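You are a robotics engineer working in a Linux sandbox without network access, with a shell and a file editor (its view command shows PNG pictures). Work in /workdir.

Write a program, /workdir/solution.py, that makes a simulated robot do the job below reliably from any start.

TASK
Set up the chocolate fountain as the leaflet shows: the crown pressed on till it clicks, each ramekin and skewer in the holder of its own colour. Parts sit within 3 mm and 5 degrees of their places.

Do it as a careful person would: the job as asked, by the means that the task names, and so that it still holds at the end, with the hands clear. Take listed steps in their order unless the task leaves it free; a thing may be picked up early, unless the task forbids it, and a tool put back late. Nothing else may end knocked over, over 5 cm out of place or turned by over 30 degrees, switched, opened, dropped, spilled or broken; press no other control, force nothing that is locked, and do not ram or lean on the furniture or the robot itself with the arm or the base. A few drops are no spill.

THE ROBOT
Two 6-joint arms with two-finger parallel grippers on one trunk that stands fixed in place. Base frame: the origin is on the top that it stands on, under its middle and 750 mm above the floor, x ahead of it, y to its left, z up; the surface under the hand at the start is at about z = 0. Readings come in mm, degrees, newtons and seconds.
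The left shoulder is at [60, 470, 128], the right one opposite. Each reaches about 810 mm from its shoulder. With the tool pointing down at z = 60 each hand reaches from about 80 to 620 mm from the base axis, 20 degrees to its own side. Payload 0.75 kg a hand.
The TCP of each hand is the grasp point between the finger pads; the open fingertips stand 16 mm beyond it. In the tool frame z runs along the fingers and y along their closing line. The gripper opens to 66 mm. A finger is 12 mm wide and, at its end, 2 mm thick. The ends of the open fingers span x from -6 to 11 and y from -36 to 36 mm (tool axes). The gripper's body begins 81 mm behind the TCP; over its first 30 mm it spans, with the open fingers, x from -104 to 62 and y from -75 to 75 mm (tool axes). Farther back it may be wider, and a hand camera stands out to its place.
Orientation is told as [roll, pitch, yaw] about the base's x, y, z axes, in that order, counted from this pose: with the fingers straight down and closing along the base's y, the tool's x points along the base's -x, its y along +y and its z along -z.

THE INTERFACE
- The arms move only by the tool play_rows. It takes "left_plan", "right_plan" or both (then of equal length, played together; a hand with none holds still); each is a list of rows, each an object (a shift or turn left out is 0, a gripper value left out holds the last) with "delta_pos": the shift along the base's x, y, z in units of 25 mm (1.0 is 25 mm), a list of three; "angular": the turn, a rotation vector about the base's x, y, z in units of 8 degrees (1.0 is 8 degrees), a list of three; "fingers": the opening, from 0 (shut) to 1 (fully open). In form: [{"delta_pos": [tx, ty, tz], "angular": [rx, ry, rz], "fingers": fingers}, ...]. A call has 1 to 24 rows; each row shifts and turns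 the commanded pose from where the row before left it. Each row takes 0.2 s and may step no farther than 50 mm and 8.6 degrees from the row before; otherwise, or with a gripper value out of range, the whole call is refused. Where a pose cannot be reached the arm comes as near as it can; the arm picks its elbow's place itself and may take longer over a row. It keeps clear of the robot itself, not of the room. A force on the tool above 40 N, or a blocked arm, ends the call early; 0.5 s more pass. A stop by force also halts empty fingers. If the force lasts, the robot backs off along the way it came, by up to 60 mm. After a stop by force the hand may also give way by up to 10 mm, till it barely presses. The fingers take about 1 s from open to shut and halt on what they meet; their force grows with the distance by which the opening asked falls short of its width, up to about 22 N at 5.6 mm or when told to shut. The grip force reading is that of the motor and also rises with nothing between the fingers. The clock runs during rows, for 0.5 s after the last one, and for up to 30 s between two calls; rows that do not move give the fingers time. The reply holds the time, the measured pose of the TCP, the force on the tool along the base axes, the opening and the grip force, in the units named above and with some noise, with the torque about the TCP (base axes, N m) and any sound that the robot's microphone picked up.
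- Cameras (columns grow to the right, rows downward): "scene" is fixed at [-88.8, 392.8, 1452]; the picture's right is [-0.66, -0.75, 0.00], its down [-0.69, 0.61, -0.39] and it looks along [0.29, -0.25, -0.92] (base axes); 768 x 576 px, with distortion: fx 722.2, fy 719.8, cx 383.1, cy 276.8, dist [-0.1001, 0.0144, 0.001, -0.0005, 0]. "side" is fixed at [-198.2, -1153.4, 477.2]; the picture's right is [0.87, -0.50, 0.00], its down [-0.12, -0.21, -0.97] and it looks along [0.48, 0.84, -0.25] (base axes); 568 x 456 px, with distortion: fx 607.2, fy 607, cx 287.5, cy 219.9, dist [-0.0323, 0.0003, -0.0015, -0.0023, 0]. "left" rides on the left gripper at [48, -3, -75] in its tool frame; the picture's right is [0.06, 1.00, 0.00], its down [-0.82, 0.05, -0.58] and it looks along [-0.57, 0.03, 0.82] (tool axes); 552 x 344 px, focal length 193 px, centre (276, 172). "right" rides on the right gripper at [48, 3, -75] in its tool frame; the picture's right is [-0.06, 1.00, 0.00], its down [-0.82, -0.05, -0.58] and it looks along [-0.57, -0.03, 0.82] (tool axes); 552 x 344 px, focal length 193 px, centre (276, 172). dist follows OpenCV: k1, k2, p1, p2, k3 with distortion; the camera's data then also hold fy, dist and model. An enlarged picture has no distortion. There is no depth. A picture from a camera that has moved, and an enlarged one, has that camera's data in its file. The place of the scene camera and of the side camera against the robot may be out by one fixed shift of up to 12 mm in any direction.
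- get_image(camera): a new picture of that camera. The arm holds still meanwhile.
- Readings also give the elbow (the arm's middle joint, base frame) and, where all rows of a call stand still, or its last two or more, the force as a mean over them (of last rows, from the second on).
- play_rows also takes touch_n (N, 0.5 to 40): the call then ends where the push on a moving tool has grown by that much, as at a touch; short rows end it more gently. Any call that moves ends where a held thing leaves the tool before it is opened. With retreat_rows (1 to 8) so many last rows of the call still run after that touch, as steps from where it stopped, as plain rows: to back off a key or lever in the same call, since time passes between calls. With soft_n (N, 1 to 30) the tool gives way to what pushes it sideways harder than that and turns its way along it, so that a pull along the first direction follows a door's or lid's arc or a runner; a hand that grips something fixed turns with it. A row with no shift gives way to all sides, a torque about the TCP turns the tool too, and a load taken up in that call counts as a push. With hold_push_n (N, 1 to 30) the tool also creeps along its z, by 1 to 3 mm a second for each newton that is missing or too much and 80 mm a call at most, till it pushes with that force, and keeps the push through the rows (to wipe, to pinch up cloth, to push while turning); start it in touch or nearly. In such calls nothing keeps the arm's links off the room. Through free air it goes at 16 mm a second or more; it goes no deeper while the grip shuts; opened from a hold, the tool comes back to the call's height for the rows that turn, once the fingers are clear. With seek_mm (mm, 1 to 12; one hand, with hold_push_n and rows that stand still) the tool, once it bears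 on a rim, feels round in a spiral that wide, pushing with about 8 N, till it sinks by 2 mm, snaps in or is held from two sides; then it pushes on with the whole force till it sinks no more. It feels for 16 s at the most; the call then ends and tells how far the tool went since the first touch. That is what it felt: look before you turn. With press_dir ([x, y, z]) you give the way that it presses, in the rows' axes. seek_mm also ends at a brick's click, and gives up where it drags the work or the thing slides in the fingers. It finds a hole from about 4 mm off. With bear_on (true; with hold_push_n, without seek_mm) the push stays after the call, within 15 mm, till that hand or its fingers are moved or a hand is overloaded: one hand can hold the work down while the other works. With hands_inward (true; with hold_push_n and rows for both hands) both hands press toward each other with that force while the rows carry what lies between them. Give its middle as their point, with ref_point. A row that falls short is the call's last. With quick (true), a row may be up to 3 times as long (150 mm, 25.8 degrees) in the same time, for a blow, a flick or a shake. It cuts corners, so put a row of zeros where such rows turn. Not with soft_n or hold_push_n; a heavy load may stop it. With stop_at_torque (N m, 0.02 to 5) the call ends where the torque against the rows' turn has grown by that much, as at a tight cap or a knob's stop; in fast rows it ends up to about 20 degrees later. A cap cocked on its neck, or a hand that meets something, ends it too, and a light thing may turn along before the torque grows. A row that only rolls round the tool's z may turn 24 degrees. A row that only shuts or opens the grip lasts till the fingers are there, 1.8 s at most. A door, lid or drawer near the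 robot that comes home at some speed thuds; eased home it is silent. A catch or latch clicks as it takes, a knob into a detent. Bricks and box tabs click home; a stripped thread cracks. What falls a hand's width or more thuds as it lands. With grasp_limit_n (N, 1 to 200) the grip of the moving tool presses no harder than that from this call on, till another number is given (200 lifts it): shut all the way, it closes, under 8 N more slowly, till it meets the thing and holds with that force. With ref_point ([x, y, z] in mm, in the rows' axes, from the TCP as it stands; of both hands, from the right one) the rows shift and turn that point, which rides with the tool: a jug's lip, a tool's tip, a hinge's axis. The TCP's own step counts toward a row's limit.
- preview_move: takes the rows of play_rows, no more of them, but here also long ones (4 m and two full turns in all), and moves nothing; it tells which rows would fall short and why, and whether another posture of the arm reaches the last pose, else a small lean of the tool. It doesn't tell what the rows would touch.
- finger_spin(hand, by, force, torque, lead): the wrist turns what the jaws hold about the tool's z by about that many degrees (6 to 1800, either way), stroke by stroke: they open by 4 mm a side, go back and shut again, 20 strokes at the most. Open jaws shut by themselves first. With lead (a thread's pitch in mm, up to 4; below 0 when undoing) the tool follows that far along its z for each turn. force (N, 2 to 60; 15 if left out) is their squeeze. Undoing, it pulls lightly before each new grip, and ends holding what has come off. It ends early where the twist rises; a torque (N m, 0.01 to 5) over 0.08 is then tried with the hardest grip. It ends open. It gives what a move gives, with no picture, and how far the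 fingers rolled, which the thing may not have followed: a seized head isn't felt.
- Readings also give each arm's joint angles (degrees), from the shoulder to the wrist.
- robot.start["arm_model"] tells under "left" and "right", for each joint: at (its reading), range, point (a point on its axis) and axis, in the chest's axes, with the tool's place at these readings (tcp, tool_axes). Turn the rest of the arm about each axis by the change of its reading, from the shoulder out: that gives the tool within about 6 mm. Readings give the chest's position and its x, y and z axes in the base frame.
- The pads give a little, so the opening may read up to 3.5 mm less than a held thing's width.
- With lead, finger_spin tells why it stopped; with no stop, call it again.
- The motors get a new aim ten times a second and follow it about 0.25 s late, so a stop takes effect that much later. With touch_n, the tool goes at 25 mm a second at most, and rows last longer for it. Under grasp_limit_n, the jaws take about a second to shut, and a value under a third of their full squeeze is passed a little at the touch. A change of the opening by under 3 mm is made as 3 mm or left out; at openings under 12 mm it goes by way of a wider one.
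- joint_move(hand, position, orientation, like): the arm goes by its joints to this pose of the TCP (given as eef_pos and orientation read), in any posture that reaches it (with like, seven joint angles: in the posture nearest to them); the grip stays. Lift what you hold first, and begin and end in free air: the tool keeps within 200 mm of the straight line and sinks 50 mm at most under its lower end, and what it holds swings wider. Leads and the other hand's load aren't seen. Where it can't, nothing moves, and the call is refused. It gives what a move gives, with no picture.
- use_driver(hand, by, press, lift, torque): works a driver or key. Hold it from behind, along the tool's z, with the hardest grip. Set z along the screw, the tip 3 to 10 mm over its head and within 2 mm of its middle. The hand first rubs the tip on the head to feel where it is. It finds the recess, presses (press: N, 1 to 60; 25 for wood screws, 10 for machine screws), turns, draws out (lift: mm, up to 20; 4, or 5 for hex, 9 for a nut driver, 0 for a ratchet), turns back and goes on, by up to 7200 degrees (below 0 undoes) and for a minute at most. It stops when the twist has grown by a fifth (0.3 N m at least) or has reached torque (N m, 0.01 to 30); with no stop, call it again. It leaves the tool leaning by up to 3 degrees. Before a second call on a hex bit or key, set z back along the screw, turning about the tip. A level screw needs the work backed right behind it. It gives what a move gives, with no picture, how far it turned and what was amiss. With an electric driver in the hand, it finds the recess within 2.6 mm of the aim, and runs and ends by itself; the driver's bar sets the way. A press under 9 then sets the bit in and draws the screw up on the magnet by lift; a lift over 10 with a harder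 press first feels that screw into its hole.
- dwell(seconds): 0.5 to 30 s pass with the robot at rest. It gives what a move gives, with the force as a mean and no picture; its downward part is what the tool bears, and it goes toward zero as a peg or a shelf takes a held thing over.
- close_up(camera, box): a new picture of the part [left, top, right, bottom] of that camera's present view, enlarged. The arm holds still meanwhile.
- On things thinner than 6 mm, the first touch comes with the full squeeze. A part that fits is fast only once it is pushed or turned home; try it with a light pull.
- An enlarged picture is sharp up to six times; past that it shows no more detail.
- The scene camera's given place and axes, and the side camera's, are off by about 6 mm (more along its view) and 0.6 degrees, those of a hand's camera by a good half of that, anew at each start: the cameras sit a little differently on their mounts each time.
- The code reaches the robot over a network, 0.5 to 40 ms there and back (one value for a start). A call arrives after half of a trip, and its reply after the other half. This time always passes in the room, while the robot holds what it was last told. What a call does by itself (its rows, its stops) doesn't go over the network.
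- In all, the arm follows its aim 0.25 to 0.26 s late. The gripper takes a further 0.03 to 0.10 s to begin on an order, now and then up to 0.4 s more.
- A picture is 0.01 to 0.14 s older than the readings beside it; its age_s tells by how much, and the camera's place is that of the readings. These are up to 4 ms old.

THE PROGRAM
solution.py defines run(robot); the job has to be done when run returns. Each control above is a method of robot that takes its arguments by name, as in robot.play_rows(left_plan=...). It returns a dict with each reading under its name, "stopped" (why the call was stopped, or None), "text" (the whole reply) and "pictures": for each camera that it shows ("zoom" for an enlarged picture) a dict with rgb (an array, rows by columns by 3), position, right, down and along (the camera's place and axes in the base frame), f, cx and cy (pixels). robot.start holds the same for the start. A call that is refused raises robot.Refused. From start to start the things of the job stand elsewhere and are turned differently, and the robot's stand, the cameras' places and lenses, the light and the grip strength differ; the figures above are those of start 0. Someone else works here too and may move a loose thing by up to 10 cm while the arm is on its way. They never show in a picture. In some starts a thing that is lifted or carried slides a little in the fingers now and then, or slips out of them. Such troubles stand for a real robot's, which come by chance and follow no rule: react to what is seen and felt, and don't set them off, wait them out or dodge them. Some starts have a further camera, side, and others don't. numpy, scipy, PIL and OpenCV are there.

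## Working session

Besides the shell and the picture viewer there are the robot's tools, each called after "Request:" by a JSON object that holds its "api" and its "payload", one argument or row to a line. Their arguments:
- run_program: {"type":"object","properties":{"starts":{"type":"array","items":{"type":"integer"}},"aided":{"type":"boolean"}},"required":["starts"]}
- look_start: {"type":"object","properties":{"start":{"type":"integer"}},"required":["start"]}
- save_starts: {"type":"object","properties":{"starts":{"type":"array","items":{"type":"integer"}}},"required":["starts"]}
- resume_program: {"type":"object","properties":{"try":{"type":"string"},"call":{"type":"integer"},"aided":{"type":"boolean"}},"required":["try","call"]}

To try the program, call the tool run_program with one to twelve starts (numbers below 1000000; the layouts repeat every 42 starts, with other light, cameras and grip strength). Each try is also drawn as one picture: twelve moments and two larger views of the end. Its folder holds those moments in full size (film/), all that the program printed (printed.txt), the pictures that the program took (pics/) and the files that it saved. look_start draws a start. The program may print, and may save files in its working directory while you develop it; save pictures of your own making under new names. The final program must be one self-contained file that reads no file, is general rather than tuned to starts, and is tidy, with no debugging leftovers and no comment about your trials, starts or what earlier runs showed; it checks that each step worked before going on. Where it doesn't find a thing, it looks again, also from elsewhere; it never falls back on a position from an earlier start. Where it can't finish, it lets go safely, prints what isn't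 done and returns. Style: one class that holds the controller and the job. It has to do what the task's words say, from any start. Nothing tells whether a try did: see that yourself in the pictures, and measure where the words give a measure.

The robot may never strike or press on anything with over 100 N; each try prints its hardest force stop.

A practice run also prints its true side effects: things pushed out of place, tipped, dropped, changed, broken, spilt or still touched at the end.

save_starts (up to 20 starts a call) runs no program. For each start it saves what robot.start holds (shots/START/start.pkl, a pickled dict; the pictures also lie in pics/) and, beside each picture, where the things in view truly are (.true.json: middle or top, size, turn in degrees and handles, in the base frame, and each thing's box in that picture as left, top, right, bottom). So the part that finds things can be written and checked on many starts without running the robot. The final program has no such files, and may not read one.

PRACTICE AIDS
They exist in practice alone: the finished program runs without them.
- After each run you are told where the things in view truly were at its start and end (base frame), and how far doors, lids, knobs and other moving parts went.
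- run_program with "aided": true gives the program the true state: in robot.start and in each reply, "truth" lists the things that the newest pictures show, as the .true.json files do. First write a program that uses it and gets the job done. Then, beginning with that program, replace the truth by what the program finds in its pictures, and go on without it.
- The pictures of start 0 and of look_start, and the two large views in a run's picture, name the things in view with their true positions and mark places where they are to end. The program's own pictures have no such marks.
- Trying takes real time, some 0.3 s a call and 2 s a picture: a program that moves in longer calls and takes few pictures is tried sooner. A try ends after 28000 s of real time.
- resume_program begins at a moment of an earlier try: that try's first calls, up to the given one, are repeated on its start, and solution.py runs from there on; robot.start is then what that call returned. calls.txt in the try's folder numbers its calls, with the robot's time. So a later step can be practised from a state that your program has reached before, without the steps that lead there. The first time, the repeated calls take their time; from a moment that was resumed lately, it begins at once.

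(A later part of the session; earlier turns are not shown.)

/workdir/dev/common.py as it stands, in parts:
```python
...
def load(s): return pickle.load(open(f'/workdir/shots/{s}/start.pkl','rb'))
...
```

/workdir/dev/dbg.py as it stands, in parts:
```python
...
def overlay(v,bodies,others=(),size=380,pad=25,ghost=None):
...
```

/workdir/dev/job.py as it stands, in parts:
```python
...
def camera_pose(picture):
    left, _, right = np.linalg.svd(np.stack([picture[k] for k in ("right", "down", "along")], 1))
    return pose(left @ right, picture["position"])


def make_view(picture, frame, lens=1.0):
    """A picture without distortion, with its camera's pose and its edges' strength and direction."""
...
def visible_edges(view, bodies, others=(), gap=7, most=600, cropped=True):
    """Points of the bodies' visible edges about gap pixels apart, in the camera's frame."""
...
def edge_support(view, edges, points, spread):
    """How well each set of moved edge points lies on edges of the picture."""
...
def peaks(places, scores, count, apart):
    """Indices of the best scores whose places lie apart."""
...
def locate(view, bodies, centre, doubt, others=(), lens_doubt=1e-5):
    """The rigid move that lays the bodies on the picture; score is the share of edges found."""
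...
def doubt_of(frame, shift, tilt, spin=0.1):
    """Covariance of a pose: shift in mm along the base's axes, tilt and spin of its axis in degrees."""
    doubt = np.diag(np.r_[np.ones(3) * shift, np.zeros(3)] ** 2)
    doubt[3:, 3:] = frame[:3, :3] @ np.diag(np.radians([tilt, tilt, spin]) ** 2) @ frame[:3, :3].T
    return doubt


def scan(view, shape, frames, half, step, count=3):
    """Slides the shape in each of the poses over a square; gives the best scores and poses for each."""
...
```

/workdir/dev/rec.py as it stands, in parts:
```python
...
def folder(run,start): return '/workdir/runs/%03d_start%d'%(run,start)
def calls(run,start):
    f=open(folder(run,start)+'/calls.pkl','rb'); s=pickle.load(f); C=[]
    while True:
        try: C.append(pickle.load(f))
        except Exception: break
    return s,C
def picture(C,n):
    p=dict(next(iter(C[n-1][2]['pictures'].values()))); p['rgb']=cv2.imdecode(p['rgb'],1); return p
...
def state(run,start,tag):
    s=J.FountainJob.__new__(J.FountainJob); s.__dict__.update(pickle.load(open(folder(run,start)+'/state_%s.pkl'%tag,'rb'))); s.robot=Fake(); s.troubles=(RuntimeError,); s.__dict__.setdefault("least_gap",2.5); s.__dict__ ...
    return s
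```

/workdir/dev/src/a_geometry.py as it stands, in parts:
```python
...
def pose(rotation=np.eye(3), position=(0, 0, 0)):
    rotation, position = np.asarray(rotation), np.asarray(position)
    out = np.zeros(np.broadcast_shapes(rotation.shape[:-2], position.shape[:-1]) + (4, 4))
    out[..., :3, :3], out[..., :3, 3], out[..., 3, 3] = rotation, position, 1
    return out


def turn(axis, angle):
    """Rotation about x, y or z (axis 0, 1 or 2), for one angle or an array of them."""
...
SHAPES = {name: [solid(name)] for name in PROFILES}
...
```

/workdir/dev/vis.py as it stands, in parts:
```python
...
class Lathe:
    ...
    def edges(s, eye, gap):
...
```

View /workdir/runs/020_start19/film.png

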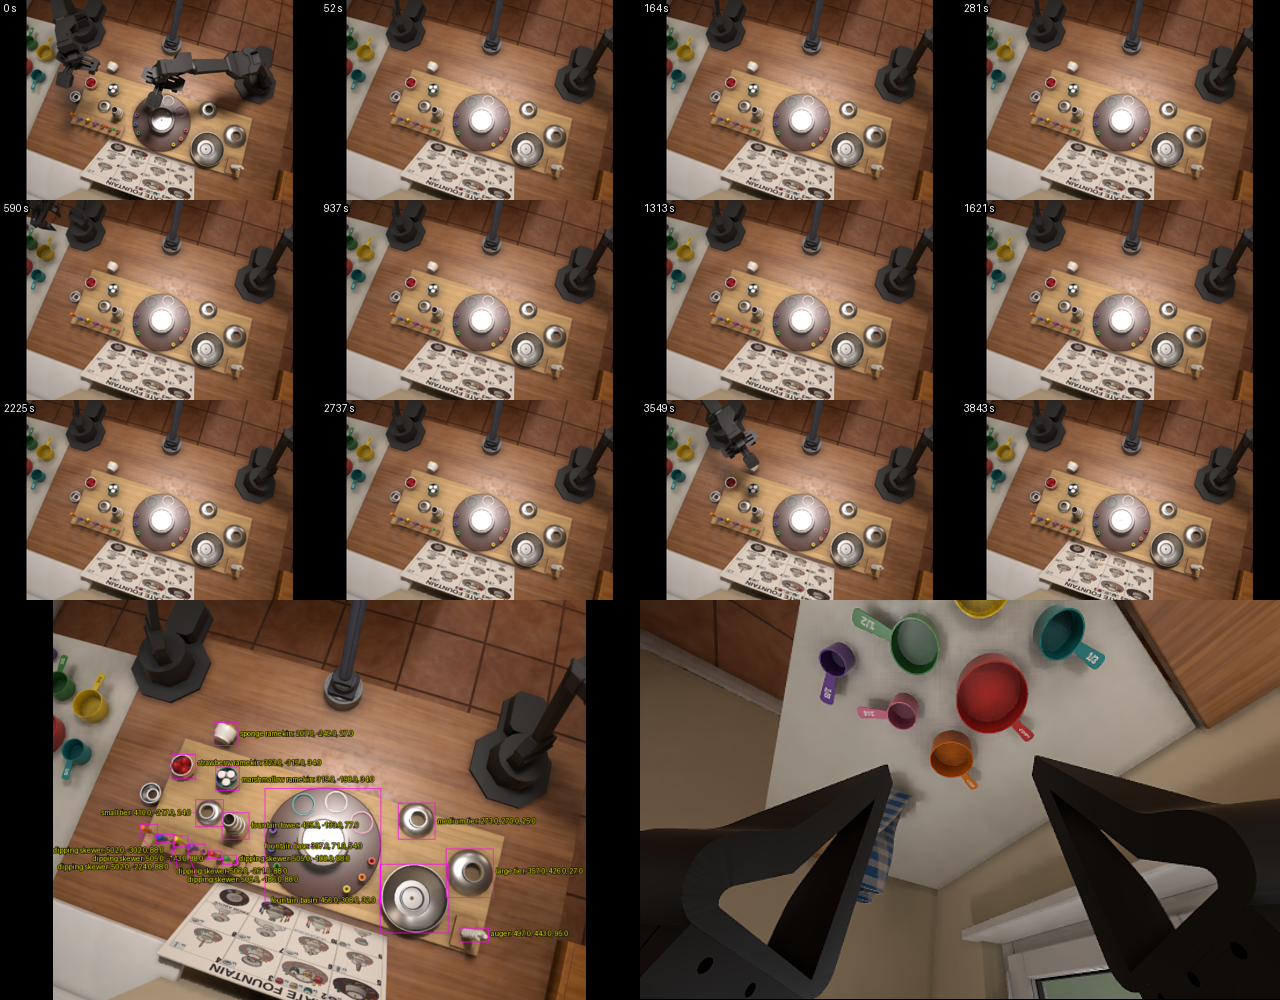

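```bash
cd /workdir/dev; cat t37.py; cat rec.py; cat src/b_vision.py
```

```text
from rec import *; import glob,json
np.set_printoptions(suppress=True,precision=2,linewidth=160)
for d in sorted(glob.glob('/workdir/runs/01[789]*')):
    run,start=int(d.split('/')[-1][:3]),int(d.split('start')[1])
    tags=sorted(glob.glob(d+'/state_*.pkl'))
    if not tags: continue
    s=state(run,start,tags[0].split('state_')[1][:-4]); _,C=calls(run,start)
    idx=[i+1 for i,(n,k,r) in enumerate(C[:80]) if n=='close_up' and k['camera']=='scene' and i>20]
    W=J.WORKSPACE if run>=19 else [np.array([x,y,12.]) for x in (210,460) for y in (-440,-200,40,280,500)]
    def view(n):
        p=picture(C,n); v=J.make_view(p,s.scene_fix@J.camera_pose(p)); v.camera='scene'; return v
    T=[(pl,view(n)) for pl,n in zip(W,idx[1:])]; s.parts=[]; s.fixtures=s.fixtures[:1]
    big=view(idx[1+len(W)]) if (run,start)!=(19,10) else T[11][1]
    s.take_view=lambda *a: big
    old=np.convolve; R=[]
    def conv(a,*k): R.append(np.array(a)); return old(a,*k)
    np.convolve=conv; ok=s.find_rack(T); np.convolve=old
    tr=np.array([t['centre'] for t in json.load(open('/workdir/shots/%d/pics/000_scene.true.json'%start))['things'] if 'skewer' in t['name']])
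    print(run,start,ok,(s.rack[:2,3]-tr.mean(0)[:2]).round() if ok else '',len(tr),R[0])
import pickle, numpy as np, cv2, glob
import job as J
def folder(run,start): return '/workdir/runs/%03d_start%d'%(run,start)
def calls(run,start):
    f=open(folder(run,start)+'/calls.pkl','rb'); s=pickle.load(f); C=[]
    while True:
        try: C.append(pickle.load(f))
        except Exception: break
    return s,C
def picture(C,n):
    p=dict(next(iter(C[n-1][2]['pictures'].values()))); p['rgb']=cv2.imdecode(p['rgb'],1); return p
class Fake:
    class Refused(Exception): pass
def state(run,start,tag):
    s=J.FountainJob.__new__(J.FountainJob); s.__dict__.update(pickle.load(open(folder(run,start)+'/state_%s.pkl'%tag,'rb'))); s.robot=Fake(); s.troubles=(RuntimeError,); s.__dict__.setdefault("least_gap",2.5); s.__dict__.setdefault("first_plans",[])
    return s
# ---------------------------------------------------------------- fitting shapes to pictures

def solid_edges(item, eye, gap):
    """Points on a solid's creases and outline as seen from eye, their directions and weights."""
    eye, profile = eye - item.at, item.profile
    away, bearing = max(norm(eye[:2]), 1e-6), math.atan2(eye[1], eye[0])
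    found = [(np.zeros((0, 3)), np.zeros((0, 3)), 0)]
    for i, (r, z, crease, wall) in enumerate(profile):
        rounded = 0 < i < len(profile) - 1 and wall and profile[i - 1, 3]
        if r and (crease or rounded):
            points = circle(r, z, int(np.clip(2 * np.pi * r / gap, 10, 150)), 0.37 * i)
            if not crease:
                outward = points[:, :2] @ eye[:2] / r - r
                before, after = (dz * outward - dr * (eye[2] - z)
                                 for dr, dz in np.diff(profile[i - 1:i + 2, :2], axis=0))
                points = points[before * after < 0]
            found.append((points, points[:, [1, 0, 2]] * (-1, 1, 0), crease or wall))
        if wall:
            dr, dz = profile[i + 1, :2] - (r, z)
            cosine = (r - dr / dz * (z - eye[2])) / away
            count = max(1, round(math.hypot(dr, dz) / gap))
            along = (np.arange(count)[:, None] + 0.5) / count
            for side in (-1, 1) if abs(cosine) < 1 else ():
                degrees = (bearing + side * math.acos(cosine)) / DEG
                direction = polar(dr, degrees, dz)
                found.append((polar(r, degrees, z) + along * direction, np.tile(direction, (count, 1)), wall))
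    if item.name == "auger":
        angle = np.arange(0, (FLIGHT.high - FLIGHT.low) / FLIGHT.pitch * 2 * np.pi, gap / FLIGHT.radius)
        x, y, rise = FLIGHT.radius * np.cos(angle), FLIGHT.radius * np.sin(angle), FLIGHT.pitch / (2 * np.pi)
        for drop, weight in ((0, 1), (FLIGHT.thickness, 0.5)):
            found.append((np.c_[x, y, FLIGHT.low + rise * angle - drop], np.c_[-y, x, 0 * x + rise], weight))
    points, directions, weights = zip(*found)
    return (np.concatenate(points) + item.at, np.concatenate(directions),
            np.repeat(weights, [len(p) for p in points]))


def hidden(bodies, eye, points):
    """Which of the points the bodies, each a shape and its pose, hide from eye."""
    out = np.zeros(len(points), bool)
    length = norm(eye - points)
    rays = (eye - points) / length[:, None]
    for shape, frame in bodies:
        for item in shape:
            offset = points - apply(frame, item.at + item.middle)
            nearest = np.clip(-(offset * rays).sum(1), 0, length)
            near = np.flatnonzero(~out & (norm(offset + nearest[:, None] * rays) < item.radius))
            if not len(near):
                continue
            start, ray = offset[near] @ frame[:3, :3] + item.middle, rays[near] @ frame[:3, :3]
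            r, z = item.profile[:-1, :2].T
            dr, dz = np.diff(item.profile[:, :2], axis=0).T
            dz = np.where(abs(dz) < 1e-2, 1e-2, dz)
            u, v = r + dr / dz * (start[:, 2:] - z), dr / dz * ray[:, 2:]
            a = (ray[:, :2] ** 2).sum(1)[:, None] - v * v + 1e-12
            b = (start[:, :2] * ray[:, :2]).sum(1)[:, None] - u * v
            square = b * b - a * ((start[:, :2] ** 2).sum(1)[:, None] - u * u)
            for sign in (-1, 1):
                reach = (sign * np.sqrt(abs(square)) - b) / a
                share = (start[:, 2:] + reach * ray[:, 2:] - z) / dz
                out[near] |= ((square > 1e-6) & (reach > 1) & (reach < length[near, None])
                              & (share >= 0) & (share <= 1)).any(1)
    return out


def camera_pose(picture):
    left, _, right = np.linalg.svd(np.stack([picture[k] for k in ("right", "down", "along")], 1))
    return pose(left @ right, picture["position"])


def make_view(picture, frame, lens=1.0):
    """A picture without distortion, with its camera's pose and its edges' strength and direction."""
    image = picture["rgb"].astype(np.float32)
    level = cv2.GaussianBlur(image.mean(2), (0, 0), 6) + 25
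    mean = image.mean(2, keepdims=True)
    vivid = cv2.GaussianBlur(2 * image - mean, (0, 0), 1.2)
    gx, gy = cv2.Sobel(vivid, cv2.CV_32F, 1, 0) / 8, cv2.Sobel(vivid, cv2.CV_32F, 0, 1) / 8
    xx, xy, yy = (cv2.GaussianBlur(np.einsum("ijk,ijk->ij", a, b) / 3, (0, 0), 0.8)
                  for a, b in ((gx, gx), (gx, gy), (gy, gy)))
    strength, angle = np.sqrt(np.hypot(xx - yy, 2 * xy)) / level, np.arctan2(2 * xy, xx - yy) / 2
    y, x = np.indices(strength.shape, np.float32)
    crest = np.all([strength >= cv2.remap(strength, x + side * np.cos(angle), y + side * np.sin(angle),
                                          cv2.INTER_LINEAR) for side in (-1, 1)], 0)
    noise = max(4 * float(np.median(strength)), 0.008)
    return Record(frame=frame, focal=picture["f"] * lens, size=np.array(image.shape[1::-1]), rgb=picture["rgb"],
                  centre=np.array([picture["cx"], picture["cy"]]) - 0.5, level=level, noise=noise,
                  smooth=cv2.GaussianBlur(2 * image - mean, (0, 0), 0.8), angle=angle, maps={},
                  ridge=crest * strength ** 2 / (strength ** 2 + noise ** 2), mask=np.zeros(level.shape, np.uint8))


def pixels(view, points):
    """Where points given in the camera's frame show."""
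    return points[..., :2] * (view.focal / np.maximum(points[..., 2:], 1)) + view.centre.astype(points.dtype)


def in_picture(view, points):
    """Which of the points, given in the camera's frame, fall on an unmasked part of the picture."""
    where = pixels(view, points)
    x, y = np.clip(where, 0, view.size - 1).astype(int).T
    return (where > 3).all(1) & (where < view.size - 4).all(1) & (view.mask[y, x] == 0)


def edge_maps(view, spread):
    """For twelve directions: whether such an edge lies within spread pixels, less the clutter."""
    if spread not in view.maps:
        kernel = cv2.getStructuringElement(cv2.MORPH_ELLIPSE, (2 * spread + 1,) * 2)
        maps = np.zeros((12,) + view.ridge.shape, np.int8)
        rows, columns = np.nonzero(view.ridge * (view.mask == 0))
        for k in range(12):
            off = abs((view.angle[rows, columns] - k * np.pi / 12 + np.pi / 2) % np.pi - np.pi / 2)
            edges = np.zeros(view.ridge.shape, np.uint8)
            edges[rows, columns] = 100 * view.ridge[rows, columns] * np.clip(1.6 - off / 0.2, 0, 1)
            near = cv2.GaussianBlur(cv2.dilate(edges, kernel), (0, 0), 0.7 * spread)
            maps[k] = near - np.float32(0.6) * cv2.blur(near, (25 + 3 * spread,) * 2)
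        view.maps[spread] = maps
    return view.maps[spread]


def visible_edges(view, bodies, others=(), gap=7, most=600, cropped=True):
    """Points of the bodies' visible edges about gap pixels apart, in the camera's frame."""
    eye, found = view.frame[:3, 3], []
    for shape, frame in bodies:
        local = apply(inverse(frame), eye)
        for item in shape:
            points, directions, weights = solid_edges(
                item, local, gap * norm(local - item.at - item.middle) / view.focal)
            found.append((apply(frame, points), directions @ frame[:3, :3].T, weights))
    world, directions, weights = (np.concatenate(x) for x in zip(*found))
    points = (world - eye) @ view.frame[:3, :3]
    keep = np.flatnonzero(points[:, 2] > 15)
    if cropped:
        keep = keep[in_picture(view, points[keep])]
    keep = keep[~hidden(list(bodies) + list(others), eye, world[keep])]
    if len(keep) > most:
        keep = keep[np.linspace(0, len(keep) - 1, most).astype(int)]
    normals = np.cross(points[keep], directions[keep] @ view.frame[:3, :3])
    return Record(points=points[keep], normals=normals / (norm(normals[:, :2])[:, None] + 1e-9),
                  weights=weights[keep], world=world[keep])


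def sensitivity(view, edges, centre):
    """Pixels by which each edge moves across itself per shift, turn about centre and focal change."""
    across = edges.normals * (view.focal / edges.points[:, 2:])
    world = across @ view.frame[:3, :3].T
    return np.c_[world, np.cross(edges.world - centre, world), (across * edges.points)[:, :2].sum(1)]


def edge_support(view, edges, points, spread):
    """How well each set of moved edge points lies on edges of the picture."""
    direction = np.rint(np.arctan2(edges.normals[:, 1], edges.normals[:, 0]) * 12 / np.pi).astype(np.int32) % 12
    where = (pixels(view, points) + 0.5).astype(np.int32)
    x, y = where[..., 0], where[..., 1]
    width, height = (int(n) for n in view.size)
    found = edge_maps(view, spread).take((direction * height + y) * width + x, mode="clip")
    found *= (x >= 0) & (x < width) & (y >= 0) & (y < height)
    return found @ (edges.weights / edges.weights.sum() / 100).astype(np.float32)


def peaks(places, scores, count, apart):
    """Indices of the best scores whose places lie apart."""
    scores, chosen = scores.copy(), []
    while len(chosen) < count and scores.max(initial=-np.inf) > -np.inf:
        chosen.append(scores.argmax())
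        scores[norm(places - places[chosen[-1]]) < apart] = -np.inf
    return chosen


def coarse_motions(view, edges, centre, doubt):
    """The few motions within the doubt that best lay the edges on those of the picture."""
    rng = np.random.default_rng(0)
    root = np.linalg.cholesky(doubt)
    moves = sensitivity(view, edges, centre)[:, :6] @ root
    power, axes = np.linalg.eigh(moves.T @ moves / len(moves))
    width, root = np.sqrt(np.maximum(power, 1e-9)), root @ axes
    spreads = [s for s in (12, 6, 3, 2) if s <= max(3, width.max() / 1.5)]
    to_camera, arms = inverse(view.frame), (edges.world - centre).astype(np.float32)

    def rate(guesses, spread):
        motions = guesses @ root.T
        rotations = np.swapaxes(to_camera[:3, :3] @ from_vector(motions[:, 3:]), 1, 2).astype(np.float32)
        points = arms @ rotations + apply(to_camera, centre + motions[:, :3]).astype(np.float32)[:, None]
        return edge_support(view, edges, points, spread) - 0.004 * (guesses ** 2).sum(1)

    count = int(np.clip(30 * np.prod(np.maximum(2 * width / spreads[0], 1)), 500, 8000))
    guesses = rng.normal(size=(count, 6)) * np.where(width > spreads[0], 1.1, 0.5)
    guesses[0] = 0
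    guesses = guesses[peaks(guesses * width, rate(guesses, spreads[0]), 20, spreads[0])]
    for spread in spreads:
        for shrink in (1, 0.7, 0.5):
            steps = rng.normal(size=(len(guesses), 36, 6)) * np.minimum(spread * shrink / width, 0.5)
            steps[:, 0] = 0
            scores = rate((guesses[:, None] + steps).reshape(-1, 6), spread).reshape(len(guesses), -1)
            guesses = guesses + steps[np.arange(len(guesses)), scores.argmax(1)]
        guesses = guesses[peaks(guesses * width, scores.max(1), max(4, len(guesses) // 2), spread / 2)]
    return guesses[:3] @ root.T


def crossings(view, edges, reach):
    """Offsets and strengths of the five strongest picture edges across each edge point."""
    where, across = pixels(view, edges.points), edges.normals[:, :2]
    offsets = np.arange(-reach - 1, reach + 1.01, 0.5)
    colours = 0
    for aside in (-2, 0, 2):
        line = (where + aside * across[:, ::-1] * (-1, 1))[:, None] + offsets[:, None] * across[:, None]
        colours = colours + cv2.remap(view.smooth, line.astype(np.float32), None, cv2.INTER_LINEAR,
                                      borderMode=cv2.BORDER_REPLICATE) / 3
    slope = np.sqrt(((colours[:, 2:] - colours[:, :-2]) ** 2).mean(2))
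    slope /= view.level[where[:, 1].astype(int), where[:, 0].astype(int), None]
    before, here, after = slope[:, :-2], slope[:, 1:-1], slope[:, 2:]
    crest = (here > before) & (here >= after)
    offsets = offsets[2:-2] + 0.25 * crest * (before - after) / np.minimum(before - 2 * here + after, -1e-9)
    strengths = crest * here ** 2 / (here ** 2 + view.noise ** 2)
    best = np.argsort(-strengths, 1)[:, :5]
    return np.take_along_axis(offsets, best, 1), np.take_along_axis(strengths, best, 1)


def refine(view, bodies, others, centre, prior, motion):
    """Robust least squares on the edges' offsets, from a motion that is nearly right."""
    motion = np.r_[motion, 0.0]
    for widths in ((3, 2), (1.2, 0.8)):
        move = twist(motion, centre)
        edges = visible_edges(view, [(shape, move @ frame) for shape, frame in bodies], others)
        if len(edges.points) < 12:
            return Record(move=np.eye(4), motion=motion, score=0.0, merit=0.0, edges=edges)
        moves = sensitivity(view, edges, centre + motion[:3])
        offsets, strengths = crossings(view, edges, int(2.5 * widths[0] + 2))
        offsets, step = offsets - moves[:, 6:] * motion[6], np.zeros(7)
        for width in np.repeat(widths, 4):
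            likely = strengths * np.exp(-0.5 * ((offsets - (moves @ step)[:, None]) / width) ** 2)
            total = likely.sum(1) + 1e-9
            weights = 0.3 * edges.weights * total / (total + 0.25) / width ** 2
            knowledge = moves.T @ (moves * weights[:, None]) + prior
            step = np.linalg.solve(knowledge, moves.T @ (weights * (likely * offsets).sum(1) / total) - prior @ motion)
        motion = np.r_[motion[:3] + step[:3], to_vector(from_vector(step[3:6]) @ from_vector(motion[3:6])),
                       motion[6] + step[6]]
    hits = (strengths * np.exp(-0.5 * (offsets - (moves @ step)[:, None]) ** 2)).max(1)
    score = float(hits @ edges.weights / edges.weights.sum())
    return Record(move=twist(motion, centre), motion=motion, score=score, doubt=inverse(knowledge),
                  merit=score - 0.003 * motion @ prior @ motion, edges=edges)


def locate(view, bodies, centre, doubt, others=(), lens_doubt=1e-5):
    """The rigid move that lays the bodies on the picture; score is the share of edges found."""
    prior = np.diag(np.r_[np.zeros(6), lens_doubt ** -2])
    prior[:6, :6] = inverse(doubt)
    edges = visible_edges(view, bodies, others, gap=9, most=200)
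    starts = coarse_motions(view, edges, centre, doubt) if len(edges.points) >= 10 else [np.zeros(6)]
    return max((refine(view, bodies, others, centre, prior, start) for start in starts), key=lambda fit: fit.merit)


def doubt_of(frame, shift, tilt, spin=0.1):
    """Covariance of a pose: shift in mm along the base's axes, tilt and spin of its axis in degrees."""
    doubt = np.diag(np.r_[np.ones(3) * shift, np.zeros(3)] ** 2)
    doubt[3:, 3:] = frame[:3, :3] @ np.diag(np.radians([tilt, tilt, spin]) ** 2) @ frame[:3, :3].T
    return doubt


def scan(view, shape, frames, half, step, count=3):
    """Slides the shape in each of the poses over a square; gives the best scores and poses for each."""
    ticks = np.arange(-half, half + step / 2, step)
    grid = np.array([(x, y, 0) for x in ticks for y in ticks], float)
    slides, found = (grid @ view.frame[:3, :3]).astype(np.float32), []
    for frame in frames:
        edges = visible_edges(view, [(shape, frame)], gap=6, most=80 if len(shape) == 1 else 200, cropped=False)
        if len(edges.points) >= 12:
            spread = max(2, round(0.55 * step * view.focal / edges.points[:, 2].mean()))
            scores = edge_support(view, edges, edges.points.astype(np.float32) + slides[:, None], spread)
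            found += [(scores[k], shifted(frame, grid[k])) for k in peaks(grid, scores, count, 30)]
    return found


def ground_plan(view, grid, counted):
    """The view laid on a square grid of points 2 mm apart: which are free, their colours and edges."""
    where = pixels(view, apply(inverse(view.frame), grid)).astype(np.float32)
    covered = cv2.remap(view.mask, where, None, cv2.INTER_NEAREST, borderValue=1) | ~counted
    logs = np.log(cv2.remap(cv2.GaussianBlur(view.rgb, (0, 0), 1.5), where, None, cv2.INTER_LINEAR) + 12.0)
    cells = np.clip(logs @ [[20, 0, 1.3], [-20, 14, 1.3], [0, -14, 1.3]] + (24, 24, 0), 0, 47).astype(int)
    return Record(grid=grid, free=cv2.dilate(covered, np.ones((5, 5))) == 0, cells=cells,
                  edges=cv2.morphologyEx(logs, cv2.MORPH_GRADIENT, np.ones((3, 3))).max(2))


def odd_spots(plans, earlier):
    """Places with rare colours, or with edges that earlier plans lack: oddness, place and plan's index."""
    counts, found = np.zeros((48, 48, 48)), []
    for plan in plans:
        np.add.at(counts, tuple(plan.cells[plan.free].T), 1)
    shares = gaussian_filter(counts, 0.8) / max(counts.sum(), 1)
    for k, plan in enumerate(plans):
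        oddness = 1 / (1 + (shares[tuple(np.moveaxis(plan.cells, -1, 0))] / 0.0008) ** 2)
        if earlier:
            known = cv2.dilate(earlier[k].edges * earlier[k].free, np.ones((3, 3)))
            oddness = 0.25 * oddness + np.clip((plan.edges - 1.3 * known - 0.12) / 0.2, 0, 1)
        oddness = cv2.GaussianBlur(plan.free * oddness, (0, 0), 6)
        summits = (oddness == cv2.dilate(oddness, np.ones((15, 15)))) & (oddness > 0.1)
        found += [(oddness[i, j], plan.grid[i, j], k) for i, j in np.argwhere(summits[12:-12, 12:-12]) + 12]
    places, strengths = (np.array([spot[k] for spot in found]) for k in (1, 0))
    return [found[k] for k in peaks(places, strengths, 14, 30)]


def cover(view, points):
    """Masks the convex hull of points given in the camera's frame."""
    corners = np.clip(pixels(view, points), -5000, 5000).astype(np.int32)
    cv2.fillConvexPoly(view.mask, cv2.convexHull(corners), 1)


def shaft_end(view, frame):
    """Where, along the axis of a skewer at frame, its tip really shows; None if that isn't plain."""
    local, heights = inverse(view.frame) @ frame, np.arange(45, -32, -0.5)
    side = np.cross(local[:3, 2], local[:3, 3])
    across = np.arange(-5, 5.1, 0.5)[:, None] * side / norm(side)
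    where = pixels(view, apply(local, heights[:, None] * UP)[:, None] + across).astype(np.float32)
    strip = cv2.blur(cv2.remap(view.smooth, where, None, cv2.INTER_LINEAR), (1, 5))
    slope = norm(strip[:, 2:] - strip[:, :-2]) / (abs(strip).mean((1, 2)) + 25)[:, None]
    beside = np.minimum(slope[:, :3].mean(1), slope[:, -3:].mean(1))
    contrast = np.sort(slope[:, 4:-4], 1)[:, -6:].mean(1) - 1.5 * beside
    gain = np.cumsum(np.clip(contrast / max(np.percentile(contrast[:50], 40), 0.02), 0, 0.6) - 0.3)
    gaps = np.flatnonzero(np.maximum.accumulate(gain) - gain > 1.2)
    if len(gaps) and heights[gaps[0]] < 25 and (where[gaps[0]] > 0).all() and (where[gaps[0]] < view.size).all():
        return heights[gain[:gaps[0]].argmax()] + 2.3
    return None


def colour_at(view, points, bodies):
    """Median chromaticity of those points that are in sight."""
    local = apply(inverse(view.frame), points)
    clear = in_picture(view, local) & ~hidden(bodies, view.frame[:3, 3], points)
    x, y = np.rint(pixels(view, local[clear])).astype(int).T
    rgb = view.rgb[y, x] + 1.0
    return np.median(rgb / rgb.sum(1, keepdims=True), 0) if len(rgb) else np.full(3, 1 / 3)
```

```bash
cd /workdir/dev; cat > t38.py <<'E'
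from rec import *; import glob,json
np.set_printoptions(suppress=True,precision=2,linewidth=200)
for d in sorted(glob.glob('/workdir/runs/01[789]*')+glob.glob('/workdir/runs/020*')):
    run,start=int(d.split('/')[-1][:3]),int(d.split('start')[1])
    tags=sorted(glob.glob(d+'/state_*.pkl'))
    if not tags: continue
    s=state(run,start,tags[0].split('state_')[1][:-4]); _,C=calls(run,start)
    idx=[i+1 for i,(n,k,r) in enumerate(C[:80]) if n=='close_up' and k['camera']=='scene' and i>20]
    W=J.WORKSPACE if run>=19 else [np.array([x,y,12.]) for x in (210,460) for y in (-440,-200,40,280,500)]
    def view(n):
        p=picture(C,n); v=J.make_view(p,s.scene_fix@J.camera_pose(p)); v.camera='scene'; return v
    T=[(pl,view(n)) for pl,n in zip(W,idx[1:])]
    tr=np.array([t['centre'] for t in json.load(open('/workdir/shots/%d/pics/000_scene.true.json'%start))['things'] if 'skewer' in t['name']]).mean(0)
    yaws = J.turn(2, np.arange(-6, 7, 3) * J.DEG)
    H=[hit+(v,) for pl,v in T for hit in J.scan(v,J.SHAPES['full rack'],J.pose(yaws,pl+12*J.UP),J.CELL,3)]
    k=J.peaks(np.array([h[1][:3,3] for h in H]),np.array([h[0] for h in H]),5,60)
    print(run,start,(s.base.frame[:2,3]-tr[:2]).round(),' | '.join('%.2f %s'%(H[i][0],(H[i][1][:2,3]-tr[:2]).round()) for i in k))
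E
python t38.py; python - <<'E'
import json,glob,numpy as np
S=set()
for k in range(44):
    T=json.load(open('/workdir/shots/%d/pics/000_scene.true.json'%k))['things']
    sk=np.array([t['centre'] for t in T if 'skewer' in t['name']]); b=[t['centre'] for t in T if 'fountain base' in t['name']]
    if len(sk)==6 and b: S.add(tuple((np.array(b[0])-sk.mean(0))[:2].round()))
print(S)
E
grep -n "SOCKET\|full rack\|\"rack\"" src/a_geometry.py
```

```text
17 13 [-105.  273.] 0.29 [ 2. -3.] | 0.18 [ 8. 72.] | 0.16 [ 53. 132.] | 0.15 [  -4. -120.] | 0.14 [ 53. 210.]
17 27 [-108.  269.] 0.28 [ 4. -8.] | 0.20 [ 7. 70.] | 0.18 [  4. -86.] | 0.12 [  -5. -161.] | 0.11 [ 61. 280.]
17 3 [-104.  275.] 0.25 [6. 1.] | 0.19 [ 6. 79.] | 0.18 [  9. -80.] | 0.12 [ 60. 250.] | 0.12 [  -0. -155.]
17 4 [-107.  277.] 0.24 [ 5. -1.] | 0.20 [ 5. 80.] | 0.19 [  2. -79.] | 0.12 [  -4. -154.] | 0.10 [ 56. 209.]
17 5 [-98. 276.] 0.29 [8. 0.] | 0.18 [   8. -117.] | 0.16 [17. 78.] | 0.15 [ 77. 288.] | 0.14 [ 80. 156.]
17 9 [-108.  275.] 0.31 [1. 0.] | 0.19 [   1. -117.] | 0.17 [ 7. 78.] | 0.14 [ 52. 249.] | 0.13 [-96. 174.]
18 0 [-111.  275.] 0.26 [-6. -3.] | 0.16 [-0. 75.] | 0.12 [  -6. -120.] | 0.12 [ 72. 396.] | 0.10 [ -0. 153.]
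18 12 [-101.  280.] 0.25 [9. 5.] | 0.17 [  9. -73.] | 0.13 [ 63. 221.] | 0.11 [  12. -151.] | 0.11 [-51. 410.]
18 13 [-105.  273.] 0.30 [ 2. -6.] | 0.18 [ 8. 72.] | 0.16 [ 53. 132.] | 0.15 [  -4. -120.] | 0.14 [ 53. 210.]
18 27 [-108.  269.] 0.28 [ 4. -8.] | 0.20 [ 7. 70.] | 0.19 [  4. -86.] | 0.12 [  -5. -161.] | 0.11 [ 61. 199.]
18 3 [-105.  274.] 0.25 [ 6. -2.] | 0.20 [ 6. 76.] | 0.19 [  6. -80.] | 0.12 [  -0. -155.] | 0.11 [ 60. 250.]
18 9 [-107.  275.] 0.31 [1. 0.] | 0.18 [   1. -117.] | 0.18 [ 7. 78.] | 0.15 [ 52. 249.] | 0.14 [-96. 174.]
19 0 [-111.  275.] 0.25 [-5. -3.] | 0.19 [-2. 75.] | 0.13 [ -11. -117.] | 0.12 [-575.  -99.] | 0.11 [-578.  -24.]
19 1 [-111.  277.] 0.30 [-3.  0.] | 0.23 [-3. 78.] | 0.22 [-555.  357.] | 0.18 [-555.  429.] | 0.16 [-555. -144.]
19 10 [-109.  275.] 0.27 [-0. -3.] | 0.20 [-0. 75.] | 0.18 [  3. -81.] | 0.17 [-555.  348.] | 0.14 [-459. -354.]
19 2 [-103.  272.] 0.28 [ 6. -6.] | 0.22 [ 6. 72.] | 0.12 [   3. -123.] | 0.12 [ 51. 171.] | 0.11 [ 48. 360.]
19 6 [-106.  275.] 0.28 [ 4. -1.] | 0.22 [  4. -79.] | 0.17 [-551.  416.] | 0.16 [ 1. 77.] | 0.16 [-548.  -73.]
19 7 [-111.  275.] 0.25 [-2. -1.] | 0.21 [-2. 77.] | 0.20 [ -2. -79.] | 0.14 [-551.   86.] | 0.14 [-551.  164.]
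20 14 [-106.  271.] 0.26 [-2. -7.] | 0.21 [ 1. 71.] | 0.20 [ -5. -85.] | 0.14 [-551.  509.] | 0.14 [-545.  627.]
20 15 [-111.  274.] 0.32 [-3. -3.] | 0.24 [-3. 75.] | 0.16 [  -3. -120.] | 0.14 [ 54. 324.] | 0.13 [ 51. 213.]
20 16 [-106.  276.] 0.22 [-0.  0.] | 0.18 [ 3. 75.] | 0.14 [-552.    6.] | 0.14 [  -0. -120.] | 0.13 [-552.  -66.]
20 17 [-107.  275.] 0.27 [2. 0.] | 0.19 [-268.  279.] | 0.19 [-268.  147.] | 0.18 [ -1. -78.] | 0.13 [   2. -156.]
20 18 [-110.  278.] 0.35 [-0.  3.] | 0.21 [ 6. 81.] | 0.14 [ 48. 180.] | 0.13 [  -0. -114.] | 0.13 [ 39. 249.]
20 19 [-110.  275.] 0.20 [ 28. 607.] | 0.19 [31. 12.] | 0.16 [34. 99.] | 0.15 [ 37. 405.] | 0.14 [ 25. 522.]
{(np.float64(-109.0), np.float64(274.0)), (np.float64(-93.0), np.float64(280.0)), (np.float64(-112.0), np.float64(273.0)), (np.float64(-136.0), np.float64(279.0)), (np.float64(-108.0), np.float64(275.0)), (np.float64(-107.0), np.float64(275.0))}
227:SOCKET_PITCH = 39
228:SOCKETS = [np.array([0, SOCKET_PITCH * (2.5 - k), 0]) for k in range(6)]
240:SHAPES["rack"] = [solid(name, at) for at in SOCKETS for name in ("socket", "plinth")]
241:SHAPES["full rack"] = [solid(name, at) for at in SOCKETS for name in ("socket", "skewer")]
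```

```bash
cd /workdir/dev; cat > t39.py <<'E'
from rec import *; import glob,json,dbg
np.set_printoptions(suppress=True,precision=2,linewidth=200)
run,start=20,19; d=folder(run,start)
tags=sorted(glob.glob(d+'/state_*.pkl'))
s=state(run,start,tags[0].split('state_')[1][:-4]); _,C=calls(run,start)
idx=[i+1 for i,(n,k,r) in enumerate(C[:80]) if n=='close_up' and k['camera']=='scene' and i>20]
def view(n):
    p=picture(C,n); v=J.make_view(p,s.scene_fix@J.camera_pose(p)); v.camera='scene'; return v
T=[(pl,view(n)) for pl,n in zip(J.WORKSPACE,idx[1:])]
tr=np.array([t['centre'] for t in json.load(open('/workdir/shots/%d/pics/000_scene.true.json'%start))['things'] if 'skewer' in t['name']]).mean(0)
pl,v=T[11]; print(pl,v.frame[:3,3],tr)
F=J.pose(position=(tr[0]-3,tr[1],24))
fit=J.locate(v,[(J.SHAPES['full rack'],F)],F[:3,3],J.doubt_of(F,(3,3,1),.3,2)); print(fit.score,fit.motion,len(fit.edges.points))
G=fit.move@F
e=J.visible_edges(v,[(J.SHAPES['full rack'],G)],gap=6,most=200,cropped=False); print(J.edge_support(v,e,e.points.astype(np.float32)[None],2))
for p2 in (pl,G[:3,3]):
  H=J.scan(v,J.SHAPES['full rack'],J.pose(J.turn(2, np.arange(-6, 7, 3) * J.DEG),p2*(1,1,0)+24*J.UP),J.CELL,3)
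  print([(round(float(h[0]),2),(h[1][:2,3]-tr[:2]).round()) for h in sorted(H,key=lambda h:-h[0])[:4]])
cv2.imwrite('a.png',np.hstack([v.rgb[...,::-1],cv2.resize(dbg.overlay(v,[(J.SHAPES['full rack'],G)],[],size=576)[...,::-1],(576,576))]))
E
python t39.py
```

```text
[ 500. -200.   12.] [ 538.23  107.18 1092.28] [ 504.17 -204.     88.  ]
0.48863089734786286 [ 0.86  0.27  0.22  0.01  0.01 -0.01  0.  ] 384
[0.22]
[(0.19, array([31., 12.])), (0.18, array([-2.,  0.])), (0.18, array([ 31., -24.])), (0.17, array([28., 15.]))]
[(0.19, array([30., 14.])), (0.18, array([-0., -1.])), (0.17, array([-0., 38.])), (0.17, array([36., 56.]))]
```

View /workdir/dev/a.png

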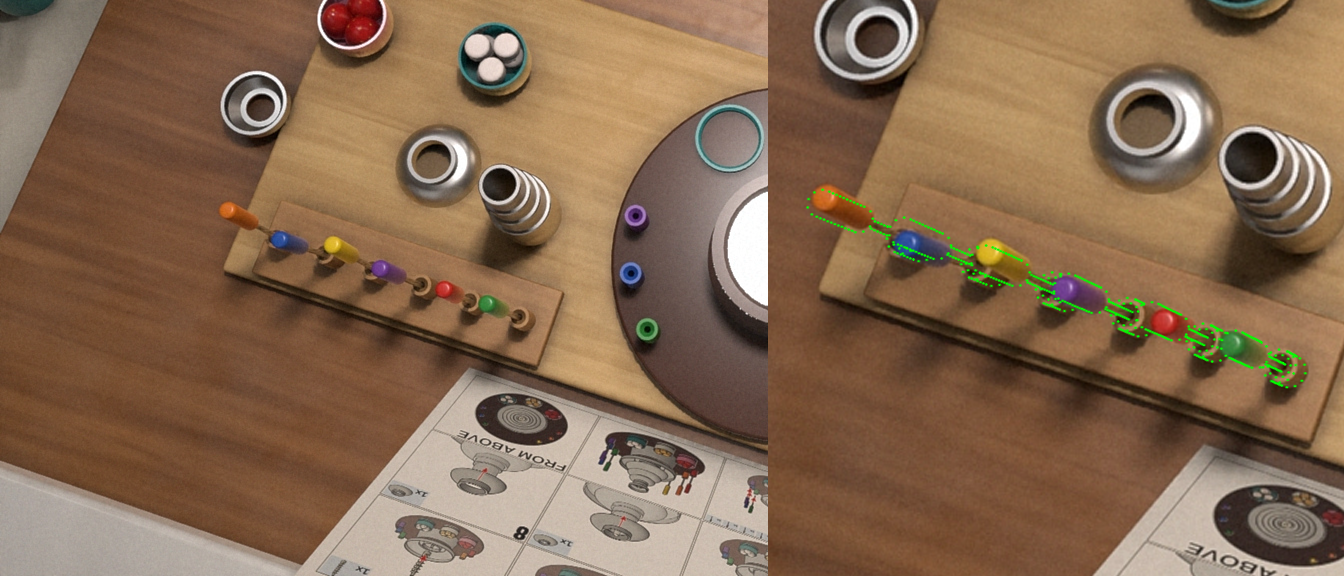

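```bash
cd /workdir/dev; sed -n '/^ 19[0-9] INSTALL tower/,/^ 250/p;' ../runs/020_start14/log.txt | cut -c1-170 | head -60;  sed -n '/SURVEY/,/^  75/p' ../runs/020_start17/log.txt | cut -c1-170 | head -50; cat m.py | head -20; cat t26.py
```

```text
  66 SURVEY rack [ 405.1 -203.5    0. ] t0.0 127s
  66    ramekin (array([-90., 400.,  30.]), 57) [0.34 0.33 0.33] 1
  66    ramekin (array([ 218., -123.,   34.]), 1) [0.41 0.27 0.32] 0
  66    ramekin (array([ 165., -312.,   37.]), 8) [0.17 0.4  0.43] 2
  66    basin (array([356., 308.,  32.]), 0)  None
  66    auger (array([397., 443.,  95.]), 0)  None
  66    tower (array([ 310., -129.,   78.]), 0)  None
  66    large tier (array([252., 481.,  27.]), 0)  None
  66    medium tier (array([167., 346.,  25.]), 0)  None
  66    small tier (array([ 280., -204.,   24.]), 0)  None
  66    crown (array([ 271., -394.,   14.]), 1)  None
  66    skewer (array([ 406., -108.,   88.]), 3) [0.23 0.51 0.26] 3
  66    skewer (array([ 406., -143.,   88.]), 2) [0.63 0.19 0.17] 0
  66    skewer (array([ 406., -186.,   88.]), 2) [0.34 0.22 0.46] 5
  66    skewer (array([ 403., -224.,   88.]), 4) [0.46 0.4  0.13] 2
  66    skewer (array([ 407., -261.,   88.]), 1) [0.2  0.28 0.51] 4
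  66    skewer (array([ 403., -302.,   88.]), 4) [0.54 0.32 0.14] 1
  66 INSTALL ramekin [-90.1 382.1  18.3] t56.6 127s
  66   plan ('left', 25, 3.0) 0.9s
  67 STOP short row 15 (row 15: the arm would meet the robot's body; short by 8.0 mm and 1.0 degrees)
  67 TROUBLE RuntimeError("the arm was stopped: it can't reach there") < install fetch close_in aim_at approach travel travel
  69   travel left [ 50. -15.  85.   0. 100.   0.] err [-1.6  1.9  1.3]
  70    locate review_base plate score 0.82 n 600 [ 0. -0.  0.] [-0.    0.    0.01] sd [0.07 0.08 0.1 ]
  72 INSTALL ramekin [-90.1 382.1  18.3] t56.6 139s
  72   plan ('left', 25, 3.7) 0.5s
  73 STOP short row 18 (row 18: the arm would meet the robot's body; short by 27.0 mm and 7.0 degrees)
  73 TROUBLE RuntimeError("the arm was stopped: it can't reach there") < install fetch close_in aim_at approach travel travel
  75   travel left [ 50. -15.  85.   0. 100.   0.] err [-0.4 -3.2 -2.1]
"""python m.py RUN START cols name name ... : montage of fit overlays"""
import sys,glob,cv2; from mont import montage
d='/workdir/runs/%03d_start%s'%(int(sys.argv[1]),sys.argv[2]); ims=[]
for n in sys.argv[4:]:
    a,_,b=n.partition('_'); ims+=[cv2.imread(f)[...,::-1] for f in sorted(glob.glob('%s/fits/%04d_%s.jpg'%(d,int(a),b or '*')))]
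cols=int(sys.argv[3]); montage(ims,cols,'/workdir/dev/m.png',scale=min(1,1500/400/cols))
import sys; from rec import *; from mont import montage
run,start=int(sys.argv[1]),int(sys.argv[2]); s,C=calls(run,start)
ims=[picture(C,int(n))['rgb'] for n in sys.argv[4:]]
cols=int(sys.argv[3]); montage(ims,cols,'m.png',scale=min(1,1500/ims[0].shape[1]/cols))
```

View /workdir/runs/020_start14/film.png

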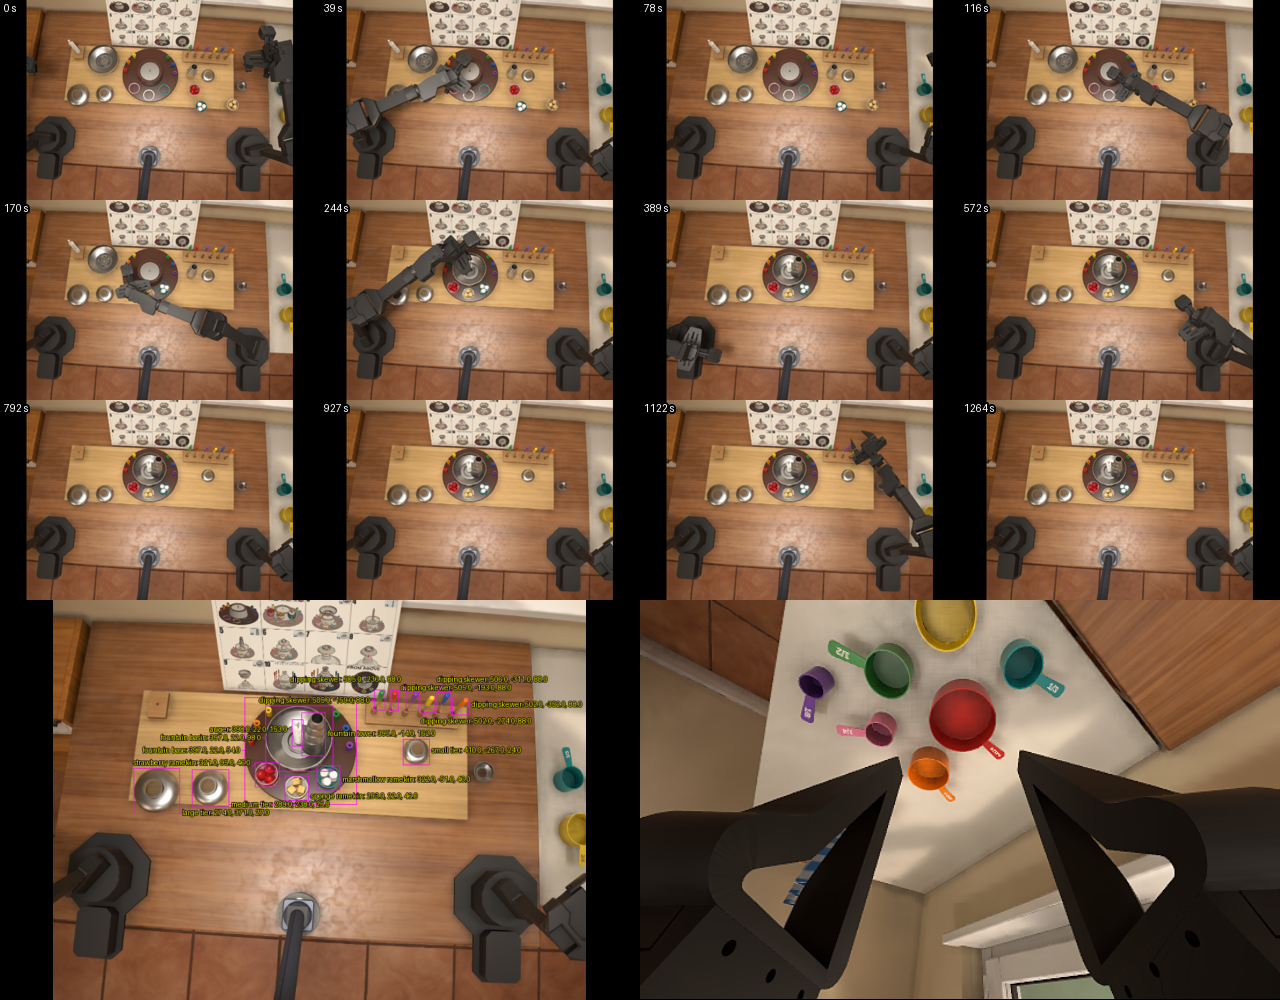

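```bash
cd /workdir/dev; awk '$1>=196 && $1<=214' ../runs/020_start14/log.txt | cut -c1-170; awk '$1>=55 && $1<=66' ../runs/020_start17/log.txt | grep -v "skewer\|^  66   " | cut -c1-150; python - <<'E'
from rec import *
s,C=calls(20,14)
for n in range(200,212):
    name,kw,r=C[n-1]
    print(n,name,len(kw.get('right_plan',kw.get('left_plan',[]))),r.get('time'),[r.get(k) for k in('right_eef_pos','right_opening','right_ft_force','heard','stopped')])
E
ls ../runs/020_start17/fits | awk -F_ '$1>=58 && $1<=66' | tr '\n' ' '
```

```text
 196   settle 1 [-0.1  0.2  0.6]
 197   grip 0 -> 41.0
 199    fit look_at right tower 0.35 n188 [ 410.2 -185.2   41.7] t1.4 moved [ 2.3 -0.6 -0.9] 1.1deg
 199    fit look_at right tower 0.49 n190 [ 414.3 -194.1   39.2] t1.9 moved [  5.9 -11.   -3.5] 0.6deg
 201   travel right [57. 17. 60. -7. 58.  9.] err [ 0.6 -1.8 -2.5]
 202    fit look_at right tower 0.48 n205 [399.9  15.9 243. ] t1.0 moved [ 0.6 -0.2  0.1] 1.3deg
 202    fit look_at right tower 0.49 n205 [399.7  16.1 242.9] t1.3 moved [ 0.8 -0.3  0.1] 1.6deg
 202    locate align plate score 0.00 n 0 [0. 0. 0.] [0. 0. 0.] sd 
 203    locate review_base plate score 0.84 n 438 [0.2 0.5 0. ] [ 0.    0.   -0.11] sd [0.09 0.08 0.1 ]
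 205   push to 148 h 149.4 off [ 1.  -0.4] F [10.2, 15.3, 7.7]
 205   settle 0 [ 1.  -0.4  3.4]
 206   push to 130 h 144.4 off [0.9 1.4] F [5.5, 8.7, 11.1]
 207   stir to 130 h 134.5 off [1.2 0.6] F [-0.6, -1.6, -4.5]
 208    fit look_at right tower 0.30 n206 [400.6  12.  216.2] t3.2 moved [-0.2 -1.4  0.4] 3.5deg
 208    fit look_at right tower 0.49 n221 [412.4  31.3 218. ] t16.4 moved [ 0.7  0.7 -0.4] 16.0deg
 208    locate align plate score 0.37 n 18 [0.2 0.2 0.3] [ 0.02 -0.02 -0.  ] sd [1.26 1.29 1.42]
 210   settle 2 [-0.6  0.6 -1.3]
 211 TROUBLE RuntimeError('the tower slipped out') < install place pass_gate press
 212   grip 0 -> 34.7
 212 LOST tower [399.6  16.6 195. ] t0.5
  56    fit fit_upright scene basin 0.75 n600 [357.  309.2  10.3] t0.1 moved [ 0.1  0.3 -0.4] 0.1deg
  56   note basin 0.75 [356.4 308.3  11.9] t0.1 slid 2.0
  57    fit fit_upright scene large tier 0.80 n254 [252.7 481.8  11.1] t0.2 moved [-0.2 -0.4  0.5] 0.1deg
  57   note large tier 0.80 [252.4 480.7  12.7] t0.2 slid 2.0
  58    fit fit_upright scene medium tier 0.85 n230 [167.5 346.7  11.4] t0.2 moved [-0.1 -0.4  0.9] 0.2deg
  58   note medium tier 0.85 [167.4 346.2  12.2] t0.2 slid 1.0
  59    fit fit_upright scene small tier 0.84 n214 [ 279.9 -203.6   11.8] t0.1 moved [-0.1  0.1  0.3] 0.6deg
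  59   note small tier 0.84 [ 279.9 -203.6   11.8] t0.1 slid 0.0
  60    fit fit_upright scene tower 0.78 n501 [ 311.  -128.1    9.7] t0.1 moved [-0.1 -0.1 -0.2] 0.1deg
  60   note tower 0.78 [ 310.1 -128.5   12.5] t0.1 slid 3.0
  61    fit fit_upright scene auger 0.72 n215 [401.9 451.3  11.4] t0.5 moved [-0.4 -0.6  0.6] 0.1deg
  61   note auger 0.72 [396.9 442.1  24. ] t0.5 slid 13.0
  62    fit fit_upright scene ramekin 0.93 n150 [ 169.6 -312.5    7.7] t8.3 moved [ 0.7 -0.  -2.2] 1.5deg
  62   note ramekin 0.93 [ 168.4 -312.3   15.5] t8.3 slid 8.0
  63    fit fit_upright scene ramekin 0.95 n178 [ 218.3 -123.3   12.4] t0.5 moved [-0.3 -0.2  1.1] 0.2deg
  63   note ramekin 0.95 [ 218.3 -123.3   12.4] t0.5 slid 0.0
  64    fit fit_upright scene ramekin 0.68 n153 [ 124.2 -199.     8.6] t6.7 moved [ 0.2 -0.   0.2] 1.1deg
  65    fit fit_upright scene crown 0.88 n257 [ 264.2 -392.    25.1] t0.5 moved [-2.7  1.1  9.7] 0.9deg
  65   note crown 0.88 [ 270.6 -394.5    0. ] t0.5 slid -25.0
  65   odd [(0.84, -85, 433), (0.77, -81, 89), (0.51, -85, 507), (0.51, -83, -431), (0.43, 127, -215), (0.25, 21, 593), (0.25, 3, -53)]
  66 SURVEY rack [ 405.1 -203.5    0. ] t0.0 127s
  66 INSTALL ramekin [-90.1 382.1  18.3] t56.6 127s
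200 play_rows 24 284.7 [[385.9, 13.2, 327.6], 35.1, [-5.7, -8.7, -4.8], None, None]
201 play_rows 1 285.4 [[386.1, 13.3, 327.6], 35.1, [-5.1, -9.0, -3.5], None, None]
202 close_up 0 None [None, None, None, None, None]
203 close_up 0 None [None, None, None, None, None]
204 play_rows 2 286.8 [[385.3, 15.0, 320.7], 35.1, [-6.6, -12.7, -8.2], None, None]
205 play_rows 3 287.9 [[385.7, 15.2, 315.5], 35.1, [10.2, 15.3, 7.7], None, None]
206 play_rows 6 289.6 [[384.6, 14.6, 310.2], 35.1, [5.5, 8.7, 11.1], None, None]
207 play_rows 23 294.8 [[385.7, 15.8, 300.5], 35.1, [-0.6, -1.6, -4.5], None, None]
208 close_up 0 None [None, None, None, None, None]
209 play_rows 5 296.5 [[387.1, 20.0, 295.9], 34.7, [-7.8, -12.3, -8.1], None, None]
210 play_rows 2 297.4 [[387.2, 20.3, 295.1], 34.7, [-11.5, -18.7, -12.9], None, None]
211 play_rows 4 298.7 [[389.4, 20.1, 281.2], 34.7, [14.8, 24.6, 10.8], None, None]
0058_0.jpg 0059_0.jpg 0060_0.jpg 0061_0.jpg 0062_0.jpg 0062_1.jpg 0063_0.jpg 0064_0.jpg 0065_0.jpg 0066_0.jpg 
```

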